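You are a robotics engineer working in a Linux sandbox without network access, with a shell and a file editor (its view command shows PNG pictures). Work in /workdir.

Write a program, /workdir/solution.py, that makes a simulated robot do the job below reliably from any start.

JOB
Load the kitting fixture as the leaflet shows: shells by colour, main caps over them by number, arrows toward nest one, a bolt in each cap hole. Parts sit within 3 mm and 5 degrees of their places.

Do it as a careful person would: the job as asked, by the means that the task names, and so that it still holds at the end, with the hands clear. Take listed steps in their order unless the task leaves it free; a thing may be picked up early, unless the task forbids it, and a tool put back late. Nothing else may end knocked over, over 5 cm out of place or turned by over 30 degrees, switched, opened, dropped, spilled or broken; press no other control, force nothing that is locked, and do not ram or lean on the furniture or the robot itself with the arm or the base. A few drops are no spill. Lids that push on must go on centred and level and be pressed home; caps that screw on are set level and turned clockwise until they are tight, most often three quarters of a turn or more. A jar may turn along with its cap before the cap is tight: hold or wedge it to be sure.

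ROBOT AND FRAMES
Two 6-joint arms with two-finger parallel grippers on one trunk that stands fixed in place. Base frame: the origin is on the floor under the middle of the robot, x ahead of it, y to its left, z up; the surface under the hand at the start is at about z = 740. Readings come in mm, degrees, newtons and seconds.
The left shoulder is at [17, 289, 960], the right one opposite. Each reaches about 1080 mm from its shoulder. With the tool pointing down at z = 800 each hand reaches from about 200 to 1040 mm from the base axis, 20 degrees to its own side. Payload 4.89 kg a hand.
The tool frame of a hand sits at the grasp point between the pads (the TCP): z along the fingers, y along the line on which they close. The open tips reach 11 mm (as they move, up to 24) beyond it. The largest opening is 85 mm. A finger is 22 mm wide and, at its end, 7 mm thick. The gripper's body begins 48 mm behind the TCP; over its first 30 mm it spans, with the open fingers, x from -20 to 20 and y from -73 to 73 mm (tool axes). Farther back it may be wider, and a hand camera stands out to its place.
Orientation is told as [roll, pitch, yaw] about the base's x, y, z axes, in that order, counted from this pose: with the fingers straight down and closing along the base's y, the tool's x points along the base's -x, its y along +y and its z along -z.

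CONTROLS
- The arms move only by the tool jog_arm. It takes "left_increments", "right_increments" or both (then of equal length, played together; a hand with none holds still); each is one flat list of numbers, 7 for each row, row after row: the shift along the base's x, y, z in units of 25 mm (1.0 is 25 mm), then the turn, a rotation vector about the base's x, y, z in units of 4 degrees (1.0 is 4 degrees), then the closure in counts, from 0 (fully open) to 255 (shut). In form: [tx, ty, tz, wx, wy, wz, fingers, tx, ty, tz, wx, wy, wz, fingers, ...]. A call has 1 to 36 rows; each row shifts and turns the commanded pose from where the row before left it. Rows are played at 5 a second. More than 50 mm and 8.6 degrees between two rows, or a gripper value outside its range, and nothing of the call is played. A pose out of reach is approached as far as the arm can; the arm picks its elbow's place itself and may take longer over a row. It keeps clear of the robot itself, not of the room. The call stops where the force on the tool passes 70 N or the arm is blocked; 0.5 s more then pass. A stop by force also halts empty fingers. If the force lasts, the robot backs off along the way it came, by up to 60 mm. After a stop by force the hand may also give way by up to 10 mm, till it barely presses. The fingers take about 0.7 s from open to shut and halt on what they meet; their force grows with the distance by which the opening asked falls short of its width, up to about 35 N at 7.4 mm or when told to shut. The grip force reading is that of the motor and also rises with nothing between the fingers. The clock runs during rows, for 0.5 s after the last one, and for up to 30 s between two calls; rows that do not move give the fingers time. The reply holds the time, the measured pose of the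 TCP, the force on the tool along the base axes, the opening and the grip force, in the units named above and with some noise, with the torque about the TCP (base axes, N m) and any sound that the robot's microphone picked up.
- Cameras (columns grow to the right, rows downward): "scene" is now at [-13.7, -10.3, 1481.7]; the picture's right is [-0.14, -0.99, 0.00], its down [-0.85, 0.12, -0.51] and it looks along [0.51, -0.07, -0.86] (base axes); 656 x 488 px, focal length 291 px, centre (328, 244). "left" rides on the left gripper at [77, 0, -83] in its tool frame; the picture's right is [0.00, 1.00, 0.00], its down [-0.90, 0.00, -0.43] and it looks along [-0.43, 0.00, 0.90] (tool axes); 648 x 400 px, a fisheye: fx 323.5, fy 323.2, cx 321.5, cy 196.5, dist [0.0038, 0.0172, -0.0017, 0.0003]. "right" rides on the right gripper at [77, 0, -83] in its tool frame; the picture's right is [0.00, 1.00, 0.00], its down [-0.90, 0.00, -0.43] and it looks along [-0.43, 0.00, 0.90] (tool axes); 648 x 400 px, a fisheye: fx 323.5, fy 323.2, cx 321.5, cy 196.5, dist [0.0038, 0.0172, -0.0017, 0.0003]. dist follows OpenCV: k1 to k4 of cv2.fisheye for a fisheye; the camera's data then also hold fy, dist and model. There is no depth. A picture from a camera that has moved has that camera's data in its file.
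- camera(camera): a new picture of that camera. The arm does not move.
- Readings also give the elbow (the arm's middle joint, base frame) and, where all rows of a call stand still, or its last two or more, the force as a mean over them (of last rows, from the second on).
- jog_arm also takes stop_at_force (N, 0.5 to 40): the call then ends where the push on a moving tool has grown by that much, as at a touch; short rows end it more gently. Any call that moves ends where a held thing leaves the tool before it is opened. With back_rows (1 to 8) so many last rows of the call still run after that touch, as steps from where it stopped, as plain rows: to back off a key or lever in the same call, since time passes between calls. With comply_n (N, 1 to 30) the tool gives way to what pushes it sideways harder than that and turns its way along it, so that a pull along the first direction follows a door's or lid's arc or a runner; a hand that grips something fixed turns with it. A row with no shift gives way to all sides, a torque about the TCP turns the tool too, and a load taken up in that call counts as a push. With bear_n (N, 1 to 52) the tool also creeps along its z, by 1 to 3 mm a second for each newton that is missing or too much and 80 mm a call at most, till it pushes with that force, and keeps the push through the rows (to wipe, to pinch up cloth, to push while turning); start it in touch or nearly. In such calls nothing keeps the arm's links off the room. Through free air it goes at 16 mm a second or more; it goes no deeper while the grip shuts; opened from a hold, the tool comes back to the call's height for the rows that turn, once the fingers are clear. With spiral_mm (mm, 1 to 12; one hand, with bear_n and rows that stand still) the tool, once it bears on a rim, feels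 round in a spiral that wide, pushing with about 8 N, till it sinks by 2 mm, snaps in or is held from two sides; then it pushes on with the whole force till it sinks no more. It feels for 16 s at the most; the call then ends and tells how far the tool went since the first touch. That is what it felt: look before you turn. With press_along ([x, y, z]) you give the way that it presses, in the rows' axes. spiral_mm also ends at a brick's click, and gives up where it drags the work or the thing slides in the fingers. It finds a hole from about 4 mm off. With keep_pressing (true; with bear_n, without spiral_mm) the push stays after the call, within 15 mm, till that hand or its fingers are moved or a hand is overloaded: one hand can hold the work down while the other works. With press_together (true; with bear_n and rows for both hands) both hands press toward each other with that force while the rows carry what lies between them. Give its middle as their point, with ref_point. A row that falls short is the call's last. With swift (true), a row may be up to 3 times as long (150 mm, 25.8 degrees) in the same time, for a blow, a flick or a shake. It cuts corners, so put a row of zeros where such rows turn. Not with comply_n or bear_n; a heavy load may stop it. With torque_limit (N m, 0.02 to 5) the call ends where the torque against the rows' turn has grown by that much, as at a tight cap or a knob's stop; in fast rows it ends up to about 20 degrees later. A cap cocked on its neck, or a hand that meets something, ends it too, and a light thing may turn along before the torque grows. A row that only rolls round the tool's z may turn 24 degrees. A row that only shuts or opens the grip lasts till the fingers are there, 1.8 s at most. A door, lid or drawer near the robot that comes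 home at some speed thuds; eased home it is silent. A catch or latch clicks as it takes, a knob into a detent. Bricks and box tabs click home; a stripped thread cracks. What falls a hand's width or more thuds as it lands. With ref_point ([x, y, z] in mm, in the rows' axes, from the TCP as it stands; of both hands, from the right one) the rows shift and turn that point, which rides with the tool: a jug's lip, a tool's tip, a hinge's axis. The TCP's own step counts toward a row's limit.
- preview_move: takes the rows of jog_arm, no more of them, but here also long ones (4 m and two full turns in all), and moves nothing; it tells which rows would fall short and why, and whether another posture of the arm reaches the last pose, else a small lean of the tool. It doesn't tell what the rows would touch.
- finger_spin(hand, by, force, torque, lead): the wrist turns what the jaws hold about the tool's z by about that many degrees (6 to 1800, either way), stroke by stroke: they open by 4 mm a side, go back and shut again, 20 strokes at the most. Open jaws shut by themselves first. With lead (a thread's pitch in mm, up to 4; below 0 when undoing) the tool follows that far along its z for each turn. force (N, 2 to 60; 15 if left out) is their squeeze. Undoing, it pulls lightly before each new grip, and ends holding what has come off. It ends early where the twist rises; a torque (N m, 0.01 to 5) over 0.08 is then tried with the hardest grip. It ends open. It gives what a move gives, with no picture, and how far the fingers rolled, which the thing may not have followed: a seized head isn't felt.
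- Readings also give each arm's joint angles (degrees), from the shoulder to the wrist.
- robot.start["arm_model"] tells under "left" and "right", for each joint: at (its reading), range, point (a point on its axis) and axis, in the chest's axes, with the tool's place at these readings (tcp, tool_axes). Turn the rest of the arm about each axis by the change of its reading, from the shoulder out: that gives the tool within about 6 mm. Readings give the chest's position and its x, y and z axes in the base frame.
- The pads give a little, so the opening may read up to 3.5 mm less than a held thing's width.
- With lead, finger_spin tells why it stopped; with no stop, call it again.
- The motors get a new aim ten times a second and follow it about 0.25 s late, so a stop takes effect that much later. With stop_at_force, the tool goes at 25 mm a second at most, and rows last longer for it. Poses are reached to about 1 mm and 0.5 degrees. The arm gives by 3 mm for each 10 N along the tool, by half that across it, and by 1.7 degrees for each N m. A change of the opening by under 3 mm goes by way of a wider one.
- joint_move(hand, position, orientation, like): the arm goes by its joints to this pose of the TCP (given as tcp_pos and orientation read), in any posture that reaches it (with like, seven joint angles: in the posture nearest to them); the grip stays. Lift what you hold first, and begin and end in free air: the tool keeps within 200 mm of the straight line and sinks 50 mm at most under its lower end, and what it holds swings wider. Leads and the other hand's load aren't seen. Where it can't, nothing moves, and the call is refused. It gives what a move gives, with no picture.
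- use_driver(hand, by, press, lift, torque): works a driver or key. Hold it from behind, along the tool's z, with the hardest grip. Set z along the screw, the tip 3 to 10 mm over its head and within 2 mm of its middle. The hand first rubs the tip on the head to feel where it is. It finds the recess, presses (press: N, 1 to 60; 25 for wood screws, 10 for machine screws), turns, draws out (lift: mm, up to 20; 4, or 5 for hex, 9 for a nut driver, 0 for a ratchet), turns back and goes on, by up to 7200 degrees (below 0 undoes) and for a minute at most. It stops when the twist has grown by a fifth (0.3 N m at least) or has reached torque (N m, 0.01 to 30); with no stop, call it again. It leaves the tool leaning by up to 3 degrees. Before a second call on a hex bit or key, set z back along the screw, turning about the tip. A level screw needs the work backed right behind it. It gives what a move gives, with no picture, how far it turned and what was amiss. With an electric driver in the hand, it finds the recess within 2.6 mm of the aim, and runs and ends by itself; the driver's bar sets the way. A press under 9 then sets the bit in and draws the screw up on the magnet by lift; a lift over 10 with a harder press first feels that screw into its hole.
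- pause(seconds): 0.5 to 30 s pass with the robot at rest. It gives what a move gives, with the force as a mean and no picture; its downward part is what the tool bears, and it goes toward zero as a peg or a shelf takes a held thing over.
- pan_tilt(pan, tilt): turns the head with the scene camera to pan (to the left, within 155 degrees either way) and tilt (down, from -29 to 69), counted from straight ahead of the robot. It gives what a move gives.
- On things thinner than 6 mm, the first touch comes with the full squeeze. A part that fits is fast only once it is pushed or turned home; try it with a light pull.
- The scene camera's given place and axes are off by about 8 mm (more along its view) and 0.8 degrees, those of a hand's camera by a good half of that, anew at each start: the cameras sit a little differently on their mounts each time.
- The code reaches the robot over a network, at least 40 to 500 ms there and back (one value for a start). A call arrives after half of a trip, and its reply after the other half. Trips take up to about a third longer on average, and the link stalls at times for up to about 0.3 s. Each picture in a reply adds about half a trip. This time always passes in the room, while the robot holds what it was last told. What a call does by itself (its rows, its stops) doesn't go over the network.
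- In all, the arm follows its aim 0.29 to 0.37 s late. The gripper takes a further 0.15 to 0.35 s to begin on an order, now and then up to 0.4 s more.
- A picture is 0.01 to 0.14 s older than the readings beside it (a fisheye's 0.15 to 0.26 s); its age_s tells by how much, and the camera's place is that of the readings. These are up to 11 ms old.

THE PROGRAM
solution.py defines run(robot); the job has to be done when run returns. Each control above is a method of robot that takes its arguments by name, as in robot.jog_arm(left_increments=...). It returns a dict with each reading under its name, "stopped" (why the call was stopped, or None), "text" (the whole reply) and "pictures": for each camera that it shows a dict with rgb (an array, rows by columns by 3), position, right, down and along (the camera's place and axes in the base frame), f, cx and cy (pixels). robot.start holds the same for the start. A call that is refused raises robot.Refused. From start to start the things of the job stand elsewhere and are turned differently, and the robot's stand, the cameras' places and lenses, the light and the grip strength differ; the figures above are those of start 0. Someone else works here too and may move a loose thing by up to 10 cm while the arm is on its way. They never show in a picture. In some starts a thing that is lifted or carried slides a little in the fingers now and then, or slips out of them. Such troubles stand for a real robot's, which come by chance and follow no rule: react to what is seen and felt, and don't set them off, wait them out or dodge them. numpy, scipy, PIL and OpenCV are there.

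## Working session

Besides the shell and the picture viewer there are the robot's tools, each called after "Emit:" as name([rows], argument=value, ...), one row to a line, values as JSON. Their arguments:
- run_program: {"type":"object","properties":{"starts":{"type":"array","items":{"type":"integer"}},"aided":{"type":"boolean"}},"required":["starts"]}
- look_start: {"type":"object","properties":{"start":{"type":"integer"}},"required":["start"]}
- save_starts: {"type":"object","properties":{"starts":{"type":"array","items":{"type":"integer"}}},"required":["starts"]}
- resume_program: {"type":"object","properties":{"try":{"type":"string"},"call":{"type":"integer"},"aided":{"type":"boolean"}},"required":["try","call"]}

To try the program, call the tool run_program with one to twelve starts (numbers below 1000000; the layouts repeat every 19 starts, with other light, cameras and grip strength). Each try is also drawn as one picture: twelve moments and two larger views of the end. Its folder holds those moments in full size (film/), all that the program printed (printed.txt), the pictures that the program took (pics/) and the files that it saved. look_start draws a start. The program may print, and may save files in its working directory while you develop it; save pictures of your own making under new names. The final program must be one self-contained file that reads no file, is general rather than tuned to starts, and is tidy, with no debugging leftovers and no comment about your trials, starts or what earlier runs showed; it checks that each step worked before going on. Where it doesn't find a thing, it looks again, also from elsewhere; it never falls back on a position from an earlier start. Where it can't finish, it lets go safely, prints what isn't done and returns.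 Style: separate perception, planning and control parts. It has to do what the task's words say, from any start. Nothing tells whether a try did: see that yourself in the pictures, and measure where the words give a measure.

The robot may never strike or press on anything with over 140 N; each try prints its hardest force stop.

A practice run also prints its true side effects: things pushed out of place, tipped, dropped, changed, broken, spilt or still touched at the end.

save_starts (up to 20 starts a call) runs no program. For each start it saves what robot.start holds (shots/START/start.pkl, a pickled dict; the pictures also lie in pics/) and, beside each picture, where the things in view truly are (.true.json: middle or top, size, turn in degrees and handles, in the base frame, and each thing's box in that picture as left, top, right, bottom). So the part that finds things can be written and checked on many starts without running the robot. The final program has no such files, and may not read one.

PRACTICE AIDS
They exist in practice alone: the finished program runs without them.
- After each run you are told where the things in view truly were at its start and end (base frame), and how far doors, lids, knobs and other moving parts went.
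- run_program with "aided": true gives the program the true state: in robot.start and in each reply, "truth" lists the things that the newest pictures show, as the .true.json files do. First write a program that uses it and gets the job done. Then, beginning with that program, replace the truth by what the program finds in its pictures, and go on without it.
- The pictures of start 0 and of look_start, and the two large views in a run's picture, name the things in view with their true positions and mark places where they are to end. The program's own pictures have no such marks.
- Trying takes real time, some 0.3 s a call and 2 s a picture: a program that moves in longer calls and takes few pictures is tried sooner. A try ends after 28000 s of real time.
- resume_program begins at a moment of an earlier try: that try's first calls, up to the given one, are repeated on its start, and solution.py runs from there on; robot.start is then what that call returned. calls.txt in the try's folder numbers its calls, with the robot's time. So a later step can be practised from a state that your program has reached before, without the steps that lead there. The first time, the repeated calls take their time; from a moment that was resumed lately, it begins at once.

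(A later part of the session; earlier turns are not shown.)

Emit:
run_program(starts=[9,10,11,12,13,14,15,16,17,18,19,22], aided=true)

```text
start 9: the program ran to its end; ended at 5442 s after 2217 calls; force stops 0; side effects: none; picture: runs/015_start9/film.png
truly, at the start (base frame, mm): blue bearing shell middle [501.0, 35.0, 753.0], turned -80.0 degrees; main cap middle [511.0, 175.0, 769.0], turned 176.0 degrees; flange bolt middle [465.0, -367.0, 794.0], turned -90.0 degrees; flange bolt middle [520.0, -367.0, 794.0], turned -73.0 degrees; red bearing shell middle [465.0, -199.0, 753.0], turned -124.0 degrees; main cap middle [566.0, 300.0, 769.0], turned -6.0 degrees; flange bolt middle [575.0, -367.0, 794.0], turned -56.0 degrees; flange bolt middle [630.0, -367.0, 794.0], turned -39.0 degrees; green bearing shell middle [426.0, 86.0, 753.0], turned 158.0 degrees; main cap middle [764.0, 272.0, 769.0], turned 123.0 degrees; flange bolt middle [685.0, -367.0, 794.0], turned -22.0 degrees; flange bolt middle [465.0, -423.0, 794.0], turned -5.0 degrees; red bearing shell middle [496.0, -31.0, 753.0], turned 13.0 degrees; main cap middle [427.0, 182.0, 769.0], turned 143.0 degrees; flange bolt middle [520.0, -423.0, 794.0], turned 12.0 degrees; flange bolt middle [575.0, -423.0, 794.0], turned 29.0 degrees
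truly, at the end (base frame, mm): main cap middle [636.0, 137.0, 803.0], turned -90.0 degrees; flange bolt middle [678.0, 136.0, 820.0], turned -60.0 degrees; flange bolt middle [632.0, 5.0, 762.0], turned -95.0 degrees; red bearing shell middle [635.0, -143.0, 787.0], turned -90.0 degrees; main cap middle [635.0, 43.0, 803.0], turned -89.0 degrees; flange bolt middle [679.0, 45.0, 820.0], turned -27.0 degrees; flange bolt middle [708.0, -13.0, 759.0], turned -86.0 degrees; main cap middle [636.0, -50.0, 803.0], turned -90.0 degrees; flange bolt middle [678.0, -50.0, 820.0], turned 9.0 degrees; flange bolt middle [612.0, -92.0, 762.0], turned -75.0 degrees; main cap middle [636.0, -143.0, 803.0], turned -90.0 degrees; flange bolt middle [644.0, -104.0, 762.0], turned 94.0 degrees; flange bolt middle [679.0, -142.0, 820.0], turned 39.0 degrees; main cap middle [636.0, -236.0, 803.0], turned -90.0 degrees; flange bolt middle [678.0, -236.0, 820.0], turned 47.0 degrees; flange bolt middle [592.0, 136.0, 820.0], turned 104.0 degrees
yellow shell: it is no longer between the fingers
yellow shell: it slipped out of the fingers
cap 1: it slipped out of the fingers
cap 1: it is no longer between the fingers
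cap 1: it slipped out of the fingers
bolt: it slipped out of the fingers
bolt: it was not found
bolt: it is no longer between the fingers
bolt: it was not found
bolt: it was not found
bolt: it slipped out of the fingers
bolt: no way to grip it was found
bolt: no way to grip it was found
bolt: no way to grip it was found
bolt: no way to grip it was found
bolt: it slipped out of the fingers
bolt: it is no longer between the fingers
bolt: it is no longer between the fingers
bolt: it is no longer between the fingers
bolt: it is no longer between the fingers
bolt: it is no longer between the fingers
bolt: it is no longer between the fingers
bolt: it is no longer between the fingers
bolt: it is no longer between the fingers
bolt: it is no longer between the fingers
bolt: it slipped out of the fingers
bolt: no way to grip it was found
bolt: it was not found
bolt: it is not where it was
bolt: it was not found
bolt: it was not found
bolt: it slipped out of the fingers
bolt: it is not where it was
bolt: it slipped out of the fingers
bolt: it slipped out of the fingers
Not in place: bolt, bolt, bolt, bolt
clock 5441.5 calls 2217 pics 609 cpu 881

start 10: the program ran to its end; ended at 4055 s after 1596 calls; force stops 0; side effects: none; picture: runs/015_start10/film.png
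truly, at the start (base frame, mm): blue bearing shell middle [343.0, 247.0, 753.0], turned 8.0 degrees; main cap middle [342.0, 435.0, 769.0], turned -74.0 degrees; flange bolt middle [365.0, -217.0, 794.0], turned -90.0 degrees; flange bolt middle [420.0, -217.0, 794.0], turned -73.0 degrees; red bearing shell middle [352.0, -83.0, 753.0], turned -151.0 degrees; main cap middle [729.0, 472.0, 769.0], turned 66.0 degrees; flange bolt middle [475.0, -217.0, 794.0], turned -56.0 degrees; flange bolt middle [530.0, -217.0, 794.0], turned -39.0 degrees; green bearing shell middle [396.0, 178.0, 753.0], turned -98.0 degrees; main cap middle [603.0, 353.0, 769.0], turned 76.0 degrees; flange bolt middle [585.0, -217.0, 794.0], turned -22.0 degrees; flange bolt middle [365.0, -273.0, 794.0], turned -5.0 degrees; red bearing shell middle [380.0, 82.0, 753.0], turned 73.0 degrees; main cap middle [374.0, 334.0, 769.0], turned 52.0 degrees; flange bolt middle [420.0, -273.0, 794.0], turned 12.0 degrees; flange bolt middle [475.0, -273.0, 794.0], turned 29.0 degrees
truly, at the end (base frame, mm): main cap middle [536.0, 286.0, 803.0], turned -90.0 degrees; flange bolt middle [578.0, 287.0, 820.0], turned -90.0 degrees; flange bolt middle [577.0, 194.0, 820.0], turned -43.0 degrees; red bearing shell middle [535.0, 7.0, 787.0], turned -90.0 degrees; main cap middle [534.0, 193.0, 803.0], turned -90.0 degrees; flange bolt middle [578.0, 8.0, 820.0], turned -27.0 degrees; flange bolt middle [492.0, 287.0, 820.0], turned -10.0 degrees; green bearing shell middle [535.0, 100.0, 787.0], turned -90.0 degrees; main cap middle [553.0, 137.0, 787.0], turned -85.0 degrees; flange bolt middle [490.0, 192.0, 820.0], turned 9.0 degrees; flange bolt middle [493.0, 9.0, 820.0], turned 26.0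 degrees; main cap middle [535.0, 8.0, 803.0], turned -90.0 degrees; flange bolt middle [420.0, -273.0, 794.0], turned 12.0 degrees; flange bolt middle [475.0, -273.0, 794.0], turned 29.0 degrees; yellow bearing shell middle [635.0, -173.0, 749.0], turned 53.0 degrees; main cap middle [483.0, 427.0, 769.0], turned -148.0 degrees
yellow shell: it slipped out of the fingers
yellow shell: it was not found
yellow shell: it is no longer between the fingers
yellow shell: it was not found
yellow shell: it was not found
cap 4: it slipped out of the fingers
cap 3: it slipped out of the fingers
cap 3: no way to grip it was found
cap 3: no way to grip it was found
cap 3: no way to grip it was found
cap 3: no way to grip it was found
cap 3: no way to grip it was found
cap 2: it slipped out of the fingers
cap 1: it slipped out of the fingers
cap 1: it is no longer between the fingers
cap 1: it is no longer between the fingers
cap 1: it is no longer between the fingers
cap 1: it is no longer between the fingers
cap 1: it is no longer between the fingers
bolt: it slipped out of the fingers
bolt: it does not go into its place
Not in place: yellow shell, cap 5, cap 3, bolt, bolt, bolt, bolt
clock 4054.8 calls 1596 pics 406 cpu 502

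start 11: the program ran to its end; ended at 3707 s after 1867 calls; force stops 0; side effects: none; picture: runs/015_start11/film.png
truly, at the start (base frame, mm): blue bearing shell middle [463.0, -4.0, 753.0], turned -88.0 degrees; main cap middle [525.0, 279.0, 769.0], turned 9.0 degrees; flange bolt middle [465.0, -367.0, 794.0], turned -90.0 degrees; flange bolt middle [520.0, -367.0, 794.0], turned -73.0 degrees; red bearing shell middle [488.0, -266.0, 753.0], turned 58.0 degrees; main cap middle [677.0, 260.0, 769.0], turned 160.0 degrees; flange bolt middle [575.0, -367.0, 794.0], turned -56.0 degrees; flange bolt middle [630.0, -367.0, 794.0], turned -39.0 degrees; green bearing shell middle [458.0, 109.0, 753.0], turned -119.0 degrees; main cap middle [704.0, 418.0, 769.0], turned -10.0 degrees; flange bolt middle [685.0, -367.0, 794.0], turned -22.0 degrees; flange bolt middle [465.0, -423.0, 794.0], turned -5.0 degrees; red bearing shell middle [488.0, -100.0, 753.0], turned 17.0 degrees; main cap middle [433.0, 370.0, 769.0], turned -138.0 degrees; flange bolt middle [520.0, -423.0, 794.0], turned 12.0 degrees; flange bolt middle [575.0, -423.0, 794.0], turned 29.0 degrees
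truly, at the end (base frame, mm): main cap middle [634.0, 136.0, 803.0], turned -90.0 degrees; flange bolt middle [677.0, 135.0, 820.0], turned -180.0 degrees; flange bolt middle [677.0, 42.0, 820.0], turned -43.0 degrees; red bearing shell middle [635.0, -143.0, 787.0], turned 90.0 degrees; main cap middle [635.0, 43.0, 803.0], turned -90.0 degrees; flange bolt middle [677.0, -50.0, 820.0], turned -176.0 degrees; flange bolt middle [677.0, -143.0, 820.0], turned -9.0 degrees; green bearing shell middle [635.0, -50.0, 787.0], turned -90.0 degrees; main cap middle [634.0, -50.0, 803.0], turned 90.0 degrees; flange bolt middle [677.0, -234.0, 820.0], turned 9.0 degrees; flange bolt middle [590.0, 136.0, 820.0], turned 55.0 degrees; main cap middle [634.0, -142.0, 803.0], turned -90.0 degrees; flange bolt middle [591.0, 43.0, 820.0], turned 59.0 degrees; flange bolt middle [590.0, -50.0, 820.0], turned 57.0 degrees; yellow bearing shell middle [635.0, -235.0, 787.0], turned 90.0 degrees; main cap middle [635.0, -235.0, 803.0], turned -90.0 degrees
green shell: it slipped out of the fingers
red shell: it slipped out of the fingers
yellow shell: it slipped out of the fingers
yellow shell: it is no longer between the fingers
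cap 4: it slipped out of the fingers
cap 4: its arrow points the other way
cap 3: it slipped out of the fingers
bolt: it slipped out of the fingers
bolt: the fingers did not get hold of it
bolt: the fingers did not get hold of it
bolt: the fingers did not get hold of it
bolt: the fingers did not get hold of it
bolt: the fingers did not get hold of it
bolt: it slipped out of the fingers
bolt: it slipped out of the fingers
bolt: it slipped out of the fingers
Not in place: bolt
clock 3706.8 calls 1867 pics 393 cpu 645

start 12: the program did not end by itself; ended at 146 s after 78 calls; force stops 0; side effects: none; picture: runs/015_start12/film.png
truly, at the start (base frame, mm): blue bearing shell middle [472.0, -3.0, 753.0], turned 1.0 degrees; main cap middle [454.0, 452.0, 769.0], turned -15.0 degrees; flange bolt middle [415.0, -217.0, 794.0], turned -90.0 degrees; flange bolt middle [470.0, -217.0, 794.0], turned -73.0 degrees; red bearing shell middle [458.0, -95.0, 753.0], turned -129.0 degrees; main cap middle [602.0, 460.0, 769.0], turned -13.0 degrees; flange bolt middle [525.0, -217.0, 794.0], turned -56.0 degrees; flange bolt middle [580.0, -217.0, 794.0], turned -39.0 degrees; green bearing shell middle [376.0, 213.0, 753.0], turned 28.0 degrees; main cap middle [793.0, 458.0, 769.0], turned 55.0 degrees; flange bolt middle [635.0, -217.0, 794.0], turned -22.0 degrees; flange bolt middle [415.0, -273.0, 794.0], turned -5.0 degrees; red bearing shell middle [366.0, 93.0, 753.0], turned 149.0 degrees; main cap middle [345.0, 413.0, 769.0], turned -176.0 degrees; flange bolt middle [470.0, -273.0, 794.0], turned 12.0 degrees; flange bolt middle [525.0, -273.0, 794.0], turned 29.0 degrees
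truly, at the end (base frame, mm): blue bearing shell middle [472.0, -3.0, 753.0], turned 1.0 degrees; main cap middle [454.0, 452.0, 769.0], turned -15.0 degrees; flange bolt middle [415.0, -217.0, 794.0], turned -90.0 degrees; flange bolt middle [470.0, -217.0, 794.0], turned -73.0 degrees; red bearing shell middle [458.0, -95.0, 753.0], turned -129.0 degrees; main cap middle [602.0, 460.0, 769.0], turned -13.0 degrees; flange bolt middle [525.0, -217.0, 794.0], turned -56.0 degrees; flange bolt middle [580.0, -217.0, 794.0], turned -39.0 degrees; green bearing shell middle [376.0, 213.0, 753.0], turned 28.0 degrees; main cap middle [793.0, 458.0, 769.0], turned 55.0 degrees; flange bolt middle [635.0, -217.0, 794.0], turned -22.0 degrees; flange bolt middle [415.0, -273.0, 794.0], turned -5.0 degrees; red bearing shell middle [366.0, 93.0, 753.0], turned 149.0 degrees; main cap middle [345.0, 413.0, 769.0], turned -176.0 degrees; flange bolt middle [470.0, -273.0, 794.0], turned 12.0 degrees; flange bolt middle [525.0, -273.0, 794.0], turned 29.0 degrees

start 13: the program ran to its end; ended at 3938 s after 1585 calls; force stops 0; side effects: none; picture: runs/015_start13/film.png
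truly, at the start (base frame, mm): blue bearing shell middle [319.0, 48.0, 753.0], turned 60.0 degrees; main cap middle [391.0, 207.0, 769.0], turned -87.0 degrees; flange bolt middle [365.0, -367.0, 794.0], turned -90.0 degrees; flange bolt middle [420.0, -367.0, 794.0], turned -73.0 degrees; red bearing shell middle [394.0, -286.0, 753.0], turned 23.0 degrees; main cap middle [599.0, 334.0, 769.0], turned -36.0 degrees; flange bolt middle [475.0, -367.0, 794.0], turned -56.0 degrees; flange bolt middle [530.0, -367.0, 794.0], turned -39.0 degrees; green bearing shell middle [392.0, 123.0, 753.0], turned -146.0 degrees; main cap middle [719.0, 203.0, 769.0], turned -93.0 degrees; flange bolt middle [585.0, -367.0, 794.0], turned -22.0 degrees; flange bolt middle [365.0, -423.0, 794.0], turned -5.0 degrees; red bearing shell middle [385.0, -73.0, 753.0], turned -122.0 degrees; main cap middle [398.0, 322.0, 769.0], turned -1.0 degrees; flange bolt middle [420.0, -423.0, 794.0], turned 12.0 degrees; flange bolt middle [475.0, -423.0, 794.0], turned 29.0 degrees
truly, at the end (base frame, mm): blue bearing shell middle [535.0, 136.0, 787.0], turned 90.0 degrees; main cap middle [405.0, 3.0, 761.0], turned 0.0 degrees; flange bolt middle [577.0, 44.0, 820.0], turned 63.0 degrees; flange bolt middle [578.0, -49.0, 820.0], turned -43.0 degrees; red bearing shell middle [535.0, -143.0, 787.0], turned 90.0 degrees; main cap middle [535.0, 43.0, 803.0], turned -90.0 degrees; flange bolt middle [577.0, -143.0, 820.0], turned -26.0 degrees; flange bolt middle [580.0, -236.0, 820.0], turned -180.0 degrees; green bearing shell middle [535.0, -50.0, 787.0], turned -91.0 degrees; main cap middle [536.0, -50.0, 803.0], turned -90.0 degrees; flange bolt middle [491.0, 43.0, 820.0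], turned 9.0 degrees; flange bolt middle [492.0, -50.0, 820.0], turned 55.0 degrees; main cap middle [535.0, -143.0, 803.0], turned -90.0 degrees; flange bolt middle [492.0, -142.0, 820.0], turned 42.0 degrees; flange bolt middle [493.0, -237.0, 820.0], turned 59.0 degrees; yellow bearing shell middle [535.0, -236.0, 787.0], turned 90.0 degrees
blue shell: it slipped out of the fingers
blue shell: it slipped out of the fingers
green shell: it slipped out of the fingers
red shell: it slipped out of the fingers
yellow shell: it slipped out of the fingers
cap 4: it slipped out of the fingers
cap 4: it was not found
cap 4: it was not found
cap 4: it was not found
cap 2: it slipped out of the fingers
cap 1: it is not where it was
bolt: it slipped out of the fingers
bolt: it slipped out of the fingers
bolt: it slipped out of the fingers
bolt: it does not go into its place
bolt: it does not go into its place
bolt: it does not go into its place
Not in place: cap 1, bolt, bolt
clock 3937.6 calls 1585 pics 410 cpu 453

start 14: the program did not end by itself; ended at 250 s after 92 calls; force stops 0; side effects: kit shell1 is still touched; picture: runs/015_start14/film.png
truly, at the start (base frame, mm): blue bearing shell middle [327.0, 65.0, 753.0], turned 67.0 degrees; main cap middle [346.0, 357.0, 769.0], turned 28.0 degrees; flange bolt middle [315.0, -317.0, 794.0], turned -90.0 degrees; flange bolt middle [370.0, -317.0, 794.0], turned -73.0 degrees; red bearing shell middle [327.0, -179.0, 753.0], turned -137.0 degrees; main cap middle [499.0, 308.0, 769.0], turned -3.0 degrees; flange bolt middle [425.0, -317.0, 794.0], turned -56.0 degrees; flange bolt middle [480.0, -317.0, 794.0], turned -39.0 degrees; green bearing shell middle [346.0, 164.0, 753.0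], turned -96.0 degrees; main cap middle [644.0, 301.0, 769.0], turned -84.0 degrees; flange bolt middle [535.0, -317.0, 794.0], turned -22.0 degrees; flange bolt middle [315.0, -373.0, 794.0], turned -5.0 degrees; red bearing shell middle [324.0, 21.0, 753.0], turned -90.0 degrees; main cap middle [261.0, 341.0, 769.0], turned 169.0 degrees; flange bolt middle [370.0, -373.0, 794.0], turned 12.0 degrees; flange bolt middle [425.0, -373.0, 794.0], turned 29.0 degrees
truly, at the end (base frame, mm): blue bearing shell middle [326.0, 64.0, 753.0], turned 68.0 degrees; main cap middle [346.0, 357.0, 769.0], turned 28.0 degrees; flange bolt middle [315.0, -317.0, 794.0], turned -90.0 degrees; flange bolt middle [370.0, -317.0, 794.0], turned -73.0 degrees; red bearing shell middle [327.0, -179.0, 753.0], turned -137.0 degrees; main cap middle [499.0, 308.0, 769.0], turned -3.0 degrees; flange bolt middle [425.0, -317.0, 794.0], turned -56.0 degrees; flange bolt middle [480.0, -317.0, 794.0], turned -39.0 degrees; green bearing shell middle [346.0, 164.0, 753.0], turned -96.0 degrees; main cap middle [644.0, 301.0, 769.0], turned -84.0 degrees; flange bolt middle [535.0, -317.0, 794.0], turned -22.0 degrees; flange bolt middle [315.0, -373.0, 794.0], turned -5.0 degrees; red bearing shell middle [324.0, 21.0, 753.0], turned -90.0 degrees; main cap middle [261.0, 341.0, 769.0], turned 169.0 degrees; flange bolt middle [370.0, -373.0, 794.0], turned 12.0 degrees; flange bolt middle [425.0, -373.0, 794.0], turned 29.0 degrees

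start 15: the program did not end by itself; ended at 385 s after 140 calls; force stops 0; side effects: none; picture: runs/015_start15/film.png
truly, at the start (base frame, mm): blue bearing shell middle [417.0, -43.0, 753.0], turned -6.0 degrees; main cap middle [473.0, 287.0, 769.0], turned -20.0 degrees; flange bolt middle [415.0, -367.0, 794.0], turned -90.0 degrees; flange bolt middle [470.0, -367.0, 794.0], turned -73.0 degrees; red bearing shell middle [427.0, -179.0, 753.0], turned -76.0 degrees; main cap middle [587.0, 417.0, 769.0], turned -135.0 degrees; flange bolt middle [525.0, -367.0, 794.0], turned -56.0 degrees; flange bolt middle [580.0, -367.0, 794.0], turned -39.0 degrees; green bearing shell middle [355.0, 39.0, 753.0], turned 75.0 degrees; main cap middle [731.0, 301.0, 769.0], turned -147.0 degrees; flange bolt middle [635.0, -367.0, 794.0], turned -22.0 degrees; flange bolt middle [415.0, -423.0, 794.0], turned -5.0 degrees; red bearing shell middle [341.0, -23.0, 753.0], turned -20.0 degrees; main cap middle [389.0, 270.0, 769.0], turned -16.0 degrees; flange bolt middle [470.0, -423.0, 794.0], turned 12.0 degrees; flange bolt middle [525.0, -423.0, 794.0], turned 29.0 degrees
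truly, at the end (base frame, mm): blue bearing shell middle [585.0, 136.0, 787.0], turned 90.0 degrees; main cap middle [473.0, 287.0, 769.0], turned -20.0 degrees; flange bolt middle [415.0, -367.0, 794.0], turned -90.0 degrees; flange bolt middle [470.0, -367.0, 794.0], turned -73.0 degrees; red bearing shell middle [564.0, -5.0, 767.0], turned 83.0 degrees; main cap middle [587.0, 417.0, 769.0], turned -135.0 degrees; flange bolt middle [525.0, -367.0, 794.0], turned -56.0 degrees; flange bolt middle [580.0, -367.0, 794.0], turned -39.0 degrees; green bearing shell middle [355.0, 39.0, 753.0], turned 75.0 degrees; main cap middle [731.0, 301.0, 769.0], turned -147.0 degrees; flange bolt middle [635.0, -367.0, 794.0], turned -22.0 degrees; flange bolt middle [415.0, -423.0, 794.0], turned -5.0 degrees; red bearing shell middle [341.0, -23.0, 753.0], turned -20.0 degrees; main cap middle [389.0, 270.0, 769.0], turned -16.0 degrees; flange bolt middle [470.0, -423.0, 794.0], turned 12.0 degrees; flange bolt middle [525.0, -423.0, 794.0], turned 29.0 degrees
red shell: it slipped out of the fingers

start 16: the program ran to its end; ended at 7651 s after 3389 calls; force stops 0; side effects: none; picture: runs/015_start16/film.png
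truly, at the start (base frame, mm): blue bearing shell middle [256.0, 102.0, 753.0], turned -2.0 degrees; main cap middle [369.0, 293.0, 769.0], turned -22.0 degrees; flange bolt middle [315.0, -367.0, 794.0], turned -90.0 degrees; flange bolt middle [370.0, -367.0, 794.0], turned -73.0 degrees; red bearing shell middle [257.0, -142.0, 753.0], turned -73.0 degrees; main cap middle [517.0, 298.0, 769.0], turned -14.0 degrees; flange bolt middle [425.0, -367.0, 794.0], turned -56.0 degrees; flange bolt middle [480.0, -367.0, 794.0], turned -39.0 degrees; green bearing shell middle [342.0, 69.0, 753.0], turned -71.0 degrees; main cap middle [679.0, 279.0, 769.0], turned -107.0 degrees; flange bolt middle [535.0, -367.0, 794.0], turned -22.0 degrees; flange bolt middle [315.0, -423.0, 794.0], turned -5.0 degrees; red bearing shell middle [290.0, -27.0, 753.0], turned 171.0 degrees; main cap middle [281.0, 398.0, 769.0], turned 179.0 degrees; flange bolt middle [370.0, -423.0, 794.0], turned 12.0 degrees; flange bolt middle [425.0, -423.0, 794.0], turned 29.0 degrees
truly, at the end (base frame, mm): blue bearing shell middle [485.0, 136.0, 787.0], turned 90.0 degrees; main cap middle [485.0, 136.0, 803.0], turned -90.0 degrees; flange bolt middle [529.0, 136.0, 820.0], turned -30.0 degrees; flange bolt middle [454.0, 6.0, 762.0], turned 167.0 degrees; red bearing shell middle [485.0, -142.0, 787.0], turned -90.0 degrees; main cap middle [485.0, 44.0, 803.0], turned -90.0 degrees; flange bolt middle [527.0, 44.0, 820.0], turned -26.0 degrees; flange bolt middle [527.0, -144.0, 820.0], turned -10.0 degrees; green bearing shell middle [488.0, -95.0, 767.0], turned 97.0 degrees; main cap middle [671.0, 182.0, 769.0], turned -90.0 degrees; flange bolt middle [527.0, -234.0, 820.0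], turned -60.0 degrees; flange bolt middle [319.0, 258.0, 748.0], turned -86.0 degrees; red bearing shell middle [485.0, 43.0, 787.0], turned -90.0 degrees; main cap middle [484.0, -143.0, 803.0], turned -90.0 degrees; flange bolt middle [370.0, -423.0, 794.0], turned 12.0 degrees; flange bolt middle [442.0, 135.0, 820.0], turned 89.0 degrees
 reach
bolt: the right arm stopped: out of reach
bolt: the right arm stopped: out of reach
bolt: the right arm stopped: out of reach
bolt: the right arm stopped: out of reach
bolt: the right arm stopped: out of reach
bolt: the right arm stopped: out of reach
bolt: the right arm stopped: out of reach
bolt: the right arm stopped: out of reach
bolt: the right arm stopped: out of reach
bolt: the right arm stopped: out of reach
bolt: the right arm stopped: out of reach
bolt: the right arm stopped: out of reach
bolt: the right arm stopped: out of reach
bolt: the right arm stopped: out of reach
bolt: the right arm stopped: out of reach
bolt: the right arm stopped: out of reach
bolt: the right arm stopped: out of reach
bolt: the right arm stopped: out of reach
bolt: the right arm stopped: out of reach
bolt: the right arm stopped: out of reach
bolt: the right arm stopped: out of reach
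bolt: the right arm stopped: out of reach
bolt: the right arm stopped: out of reach
bolt: the right arm stopped: out of reach
bolt: the right arm stopped: out of reach
bolt: the right arm stopped: out of reach
bolt: the right arm stopped: out of reach
bolt: the right arm stopped: out of reach
bolt: the right arm stopped: out of reach
bolt: the right arm stopped: out of reach
bolt: the right arm stopped: out of reach
bolt: the right arm stopped: out of reach
bolt: the right arm stopped: out of reach
bolt: the right arm stopped: out of reach
bolt: the right arm stopped: out of reach
bolt: the right arm stopped: out of reach
bolt: the right arm stopped: out of reach
bolt: the right arm stopped: out of reach
bolt: the right arm stopped: out of reach
bolt: the right arm stopped: out of reach
bolt: the right arm stopped: out of reach
bolt: the right arm stopped: out of reach
bolt: the right arm stopped: out of reach
bolt: the right arm stopped: out of reach
bolt: the right arm stopped: out of reach
bolt: the right arm stopped: out of reach
bolt: the right arm stopped: out of reach
bolt: the right arm stopped: out of reach
bolt: the right arm stopped: out of reach
bolt: the right arm stopped: out of reach
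bolt: the right arm stopped: out of reach
bolt: the right arm stopped: out of reach
bolt: the right arm stopped: out of reach
bolt: the right arm stopped: out of reach
bolt: the right arm stopped: out of reach
bolt: the right arm stopped: out of reach
bolt: the right arm stopped: out of reach
Not in place: green shell, cap 3, bolt, bolt, bolt, bolt
clock 7651.4 calls 3389 pics 873 cpu 1247

start 17: the program did not end by itself; ended at 345 s after 152 calls; force stops 0; side effects: none; picture: runs/015_start17/film.png
truly, at the start (base frame, mm): blue bearing shell middle [390.0, 78.0, 753.0], turned -82.0 degrees; main cap middle [429.0, 328.0, 769.0], turned 7.0 degrees; flange bolt middle [365.0, -367.0, 794.0], turned -90.0 degrees; flange bolt middle [420.0, -367.0, 794.0], turned -73.0 degrees; red bearing shell middle [354.0, -261.0, 753.0], turned -72.0 degrees; main cap middle [586.0, 373.0, 769.0], turned -145.0 degrees; flange bolt middle [475.0, -367.0, 794.0], turned -56.0 degrees; flange bolt middle [530.0, -367.0, 794.0], turned -39.0 degrees; green bearing shell middle [315.0, 124.0, 753.0], turned 47.0 degrees; main cap middle [664.0, 242.0, 769.0], turned 103.0 degrees; flange bolt middle [585.0, -367.0, 794.0], turned -22.0 degrees; flange bolt middle [365.0, -423.0, 794.0], turned -5.0 degrees; red bearing shell middle [416.0, -122.0, 753.0], turned 168.0 degrees; main cap middle [330.0, 231.0, 769.0], turned 61.0 degrees; flange bolt middle [420.0, -423.0, 794.0], turned 12.0 degrees; flange bolt middle [475.0, -423.0, 794.0], turned 29.0 degrees
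truly, at the end (base frame, mm): blue bearing shell middle [535.0, 137.0, 787.0], turned -90.0 degrees; main cap middle [429.0, 328.0, 769.0], turned 7.0 degrees; flange bolt middle [365.0, -367.0, 794.0], turned -90.0 degrees; flange bolt middle [420.0, -367.0, 794.0], turned -73.0 degrees; red bearing shell middle [354.0, -261.0, 753.0], turned -72.0 degrees; main cap middle [586.0, 373.0, 769.0], turned -145.0 degrees; flange bolt middle [475.0, -367.0, 794.0], turned -56.0 degrees; flange bolt middle [530.0, -367.0, 794.0], turned -39.0 degrees; green bearing shell middle [315.0, 124.0, 753.0], turned 47.0 degrees; main cap middle [664.0, 242.0, 769.0], turned 103.0 degrees; flange bolt middle [585.0, -367.0, 794.0], turned -22.0 degrees; flange bolt middle [365.0, -423.0, 794.0], turned -5.0 degrees; red bearing shell middle [471.0, 5.0, 767.0], turned 58.0 degrees; main cap middle [330.0, 231.0, 769.0], turned 61.0 degrees; flange bolt middle [420.0, -423.0, 794.0], turned 12.0 degrees; flange bolt middle [475.0, -423.0, 794.0], turned 29.0 degrees
blue shell: it slipped out of the fingers
red shell: it slipped out of the fingers

start 18: the program did not end by itself; ended at 592 s after 264 calls; force stops 0; side effects: none; picture: runs/015_start18/film.png
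truly, at the start (base frame, mm): blue bearing shell middle [257.0, 79.0, 753.0], turned 55.0 degrees; main cap middle [358.0, 435.0, 769.0], turned -21.0 degrees; flange bolt middle [315.0, -267.0, 794.0], turned -90.0 degrees; flange bolt middle [370.0, -267.0, 794.0], turned -73.0 degrees; red bearing shell middle [293.0, -75.0, 753.0], turned 171.0 degrees; main cap middle [500.0, 427.0, 769.0], turned 15.0 degrees; flange bolt middle [425.0, -267.0, 794.0], turned -56.0 degrees; flange bolt middle [480.0, -267.0, 794.0], turned -39.0 degrees; green bearing shell middle [335.0, 171.0, 753.0], turned 98.0 degrees; main cap middle [636.0, 420.0, 769.0], turned 157.0 degrees; flange bolt middle [535.0, -267.0, 794.0], turned -22.0 degrees; flange bolt middle [315.0, -323.0, 794.0], turned -5.0 degrees; red bearing shell middle [371.0, 56.0, 753.0], turned -175.0 degrees; main cap middle [272.0, 338.0, 769.0], turned 83.0 degrees; flange bolt middle [370.0, -323.0, 794.0], turned 12.0 degrees; flange bolt middle [425.0, -323.0, 794.0], turned 29.0 degrees
truly, at the end (base frame, mm): blue bearing shell middle [485.0, 236.0, 787.0], turned 90.0 degrees; main cap middle [358.0, 435.0, 769.0], turned -21.0 degrees; flange bolt middle [315.0, -267.0, 794.0], turned -90.0 degrees; flange bolt middle [370.0, -267.0, 794.0], turned -73.0 degrees; red bearing shell middle [317.0, -101.0, 749.0], turned -161.0 degrees; main cap middle [500.0, 427.0, 769.0], turned 15.0 degrees; flange bolt middle [425.0, -267.0, 794.0], turned -56.0 degrees; flange bolt middle [480.0, -267.0, 794.0], turned -39.0 degrees; green bearing shell middle [485.0, 50.0, 787.0], turned 90.0 degrees; flange bolt middle [535.0, -267.0, 794.0], turned -22.0 degrees; flange bolt middle [315.0, -323.0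, 794.0], turned -5.0 degrees; red bearing shell middle [485.0, 142.0, 787.0], turned -90.0 degrees; main cap middle [272.0, 338.0, 769.0], turned 83.0 degrees; flange bolt middle [370.0, -323.0, 794.0], turned 12.0 degrees; flange bolt middle [425.0, -323.0, 794.0], turned 29.0 degrees; yellow bearing shell middle [319.0, 6.0, 753.0], turned 13.0 degrees
red shell: it slipped out of the fingers
red shell: it slipped out of the fingers

start 19: the program did not end by itself; ended at 442 s after 221 calls; force stops 0; side effects: kit shell5 is still touched; picture: runs/015_start19/film.png
truly, at the start (base frame, mm): blue bearing shell middle [336.0, 129.0, 753.0], turned -54.0 degrees; main cap middle [356.0, 208.0, 769.0], turned -96.0 degrees; flange bolt middle [315.0, -417.0, 794.0], turned -90.0 degrees; flange bolt middle [370.0, -417.0, 794.0], turned -73.0 degrees; red bearing shell middle [260.0, -182.0, 753.0], turned 72.0 degrees; main cap middle [470.0, 331.0, 769.0], turned -91.0 degrees; flange bolt middle [425.0, -417.0, 794.0], turned -56.0 degrees; flange bolt middle [480.0, -417.0, 794.0], turned -39.0 degrees; green bearing shell middle [343.0, -46.0, 753.0], turned -152.0 degrees; main cap middle [720.0, 252.0, 769.0], turned -13.0 degrees; flange bolt middle [535.0, -417.0, 794.0], turned -22.0 degrees; flange bolt middle [315.0, -473.0, 794.0], turned -5.0 degrees; red bearing shell middle [265.0, -125.0, 753.0], turned 101.0 degrees; main cap middle [274.0, 302.0, 769.0], turned 174.0 degrees; flange bolt middle [370.0, -473.0, 794.0], turned 12.0 degrees; flange bolt middle [425.0, -473.0, 794.0], turned 29.0 degrees
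truly, at the end (base frame, mm): blue bearing shell middle [485.0, 87.0, 787.0], turned -90.0 degrees; main cap middle [356.0, 208.0, 769.0], turned -96.0 degrees; flange bolt middle [315.0, -417.0, 794.0], turned -90.0 degrees; flange bolt middle [370.0, -417.0, 794.0], turned -73.0 degrees; red bearing shell middle [485.0, -193.0, 787.0], turned 90.0 degrees; main cap middle [470.0, 331.0, 769.0], turned -91.0 degrees; flange bolt middle [425.0, -417.0, 794.0], turned -56.0 degrees; flange bolt middle [480.0, -417.0, 794.0], turned -39.0 degrees; green bearing shell middle [485.0, -100.0, 787.0], turned -90.0 degrees; main cap middle [720.0, 252.0, 769.0], turned -13.0 degrees; flange bolt middle [535.0, -417.0, 794.0], turned -22.0 degrees; flange bolt middle [315.0, -473.0, 794.0], turned -5.0 degrees; red bearing shell middle [485.0, -7.0, 787.0], turned 90.0 degrees; main cap middle [274.0, 302.0, 769.0], turned 174.0 degrees; flange bolt middle [370.0, -473.0, 794.0], turned 12.0 degrees; flange bolt middle [425.0, -473.0, 794.0], turned 29.0 degrees
yellow shell: it slipped out of the fingers

start 22: the program ran to its end; ended at 3958 s after 2013 calls; force stops 0; side effects: kit bolt5 on the floor; picture: runs/015_start22/film.png
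truly, at the start (base frame, mm): blue bearing shell middle [377.0, 171.0, 753.0], turned -60.0 degrees; main cap middle [528.0, 437.0, 769.0], turned -14.0 degrees; flange bolt middle [415.0, -217.0, 794.0], turned -90.0 degrees; flange bolt middle [470.0, -217.0, 794.0], turned -73.0 degrees; red bearing shell middle [403.0, -116.0, 753.0], turned 5.0 degrees; main cap middle [648.0, 547.0, 769.0], turned -12.0 degrees; flange bolt middle [525.0, -217.0, 794.0], turned -56.0 degrees; flange bolt middle [580.0, -217.0, 794.0], turned -39.0 degrees; green bearing shell middle [385.0, 310.0, 753.0], turned 34.0 degrees; main cap middle [778.0, 409.0, 769.0], turned -110.0 degrees; flange bolt middle [635.0, -217.0, 794.0], turned -22.0 degrees; flange bolt middle [415.0, -273.0, 794.0], turned -5.0 degrees; red bearing shell middle [434.0, 105.0, 753.0], turned -94.0 degrees; main cap middle [378.0, 493.0, 769.0], turned 25.0 degrees; flange bolt middle [470.0, -273.0, 794.0], turned 12.0 degrees; flange bolt middle [525.0, -273.0, 794.0], turned 29.0 degrees
truly, at the end (base frame, mm): main cap middle [586.0, 286.0, 803.0], turned -90.0 degrees; flange bolt middle [628.0, 287.0, 820.0], turned -30.0 degrees; flange bolt middle [628.0, 6.0, 820.0], turned -123.0 degrees; main cap middle [401.0, 241.0, 752.0], turned -142.0 degrees; flange bolt middle [629.0, -86.0, 820.0], turned -27.0 degrees; flange bolt middle [542.0, 285.0, 820.0], turned -9.0 degrees; green bearing shell middle [585.0, 100.0, 787.0], turned -91.0 degrees; main cap middle [400.0, 361.0, 752.0], turned -40.0 degrees; flange bolt middle [542.0, 6.0, 820.0], turned 24.0 degrees; red bearing shell middle [585.0, 194.0, 787.0], turned -90.0 degrees; main cap middle [586.0, 6.0, 803.0], turned -90.0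 degrees; flange bolt middle [542.0, -85.0, 820.0], turned 42.0 degrees; flange bolt middle [525.0, -273.0, 794.0], turned 29.0 degrees; yellow bearing shell middle [585.0, -87.0, 787.0], turned -90.0 degrees; main cap middle [585.0, -85.0, 803.0], turned -90.0 degrees; flange bolt middle [580.0, -273.0, 794.0], turned 46.0 degrees
red shell: it slipped out of the fingers
green shell: it is no longer between the fingers
red shell: it slipped out of the fingers
yellow shell: it slipped out of the fingers
cap 3: it slipped out of the fingers
cap 2: it slipped out of the fingers
bolt: it slipped out of the fingers
bolt: it has moved
bolt: it slipped out of the fingers
bolt: it was not found
bolt: it was not found
bolt: it was not found
Not in place: cap 2, cap 3, bolt, bolt, bolt, bolt
clock 3958.0 calls 2013 pics 422 cpu 771
```

```bash
cd /workdir; ls; ls runs | tail -30; wc -l src/*.py; free -m
```

```text
dev
pics
runs
shots
solution.py
src
src_013
src_014
start0
v
009_start5
009_start6
010_start0
011_start0
011_start3
011_start5
012_start0
012_start3
012_start5
013_start0
013_start3
013_start5
014_start1
014_start2
014_start4
014_start6
014_start7
014_start8
015_start10
015_start11
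015_start12
015_start13
015_start14
015_start15
015_start16
015_start17
015_start18
015_start19
015_start22
015_start9
   108 src/p0_head.py
   455 src/p1_models.py
   331 src/p2_perception.py
   321 src/p3_recognition.py
   332 src/p4_planning.py
   150 src/p5_control.py
   477 src/p6_job.py
  2174 total
               total        used        free      shared  buff/cache   available
Mem:            3987         453        3429          13         376        3533
Swap:              0           0           0
```

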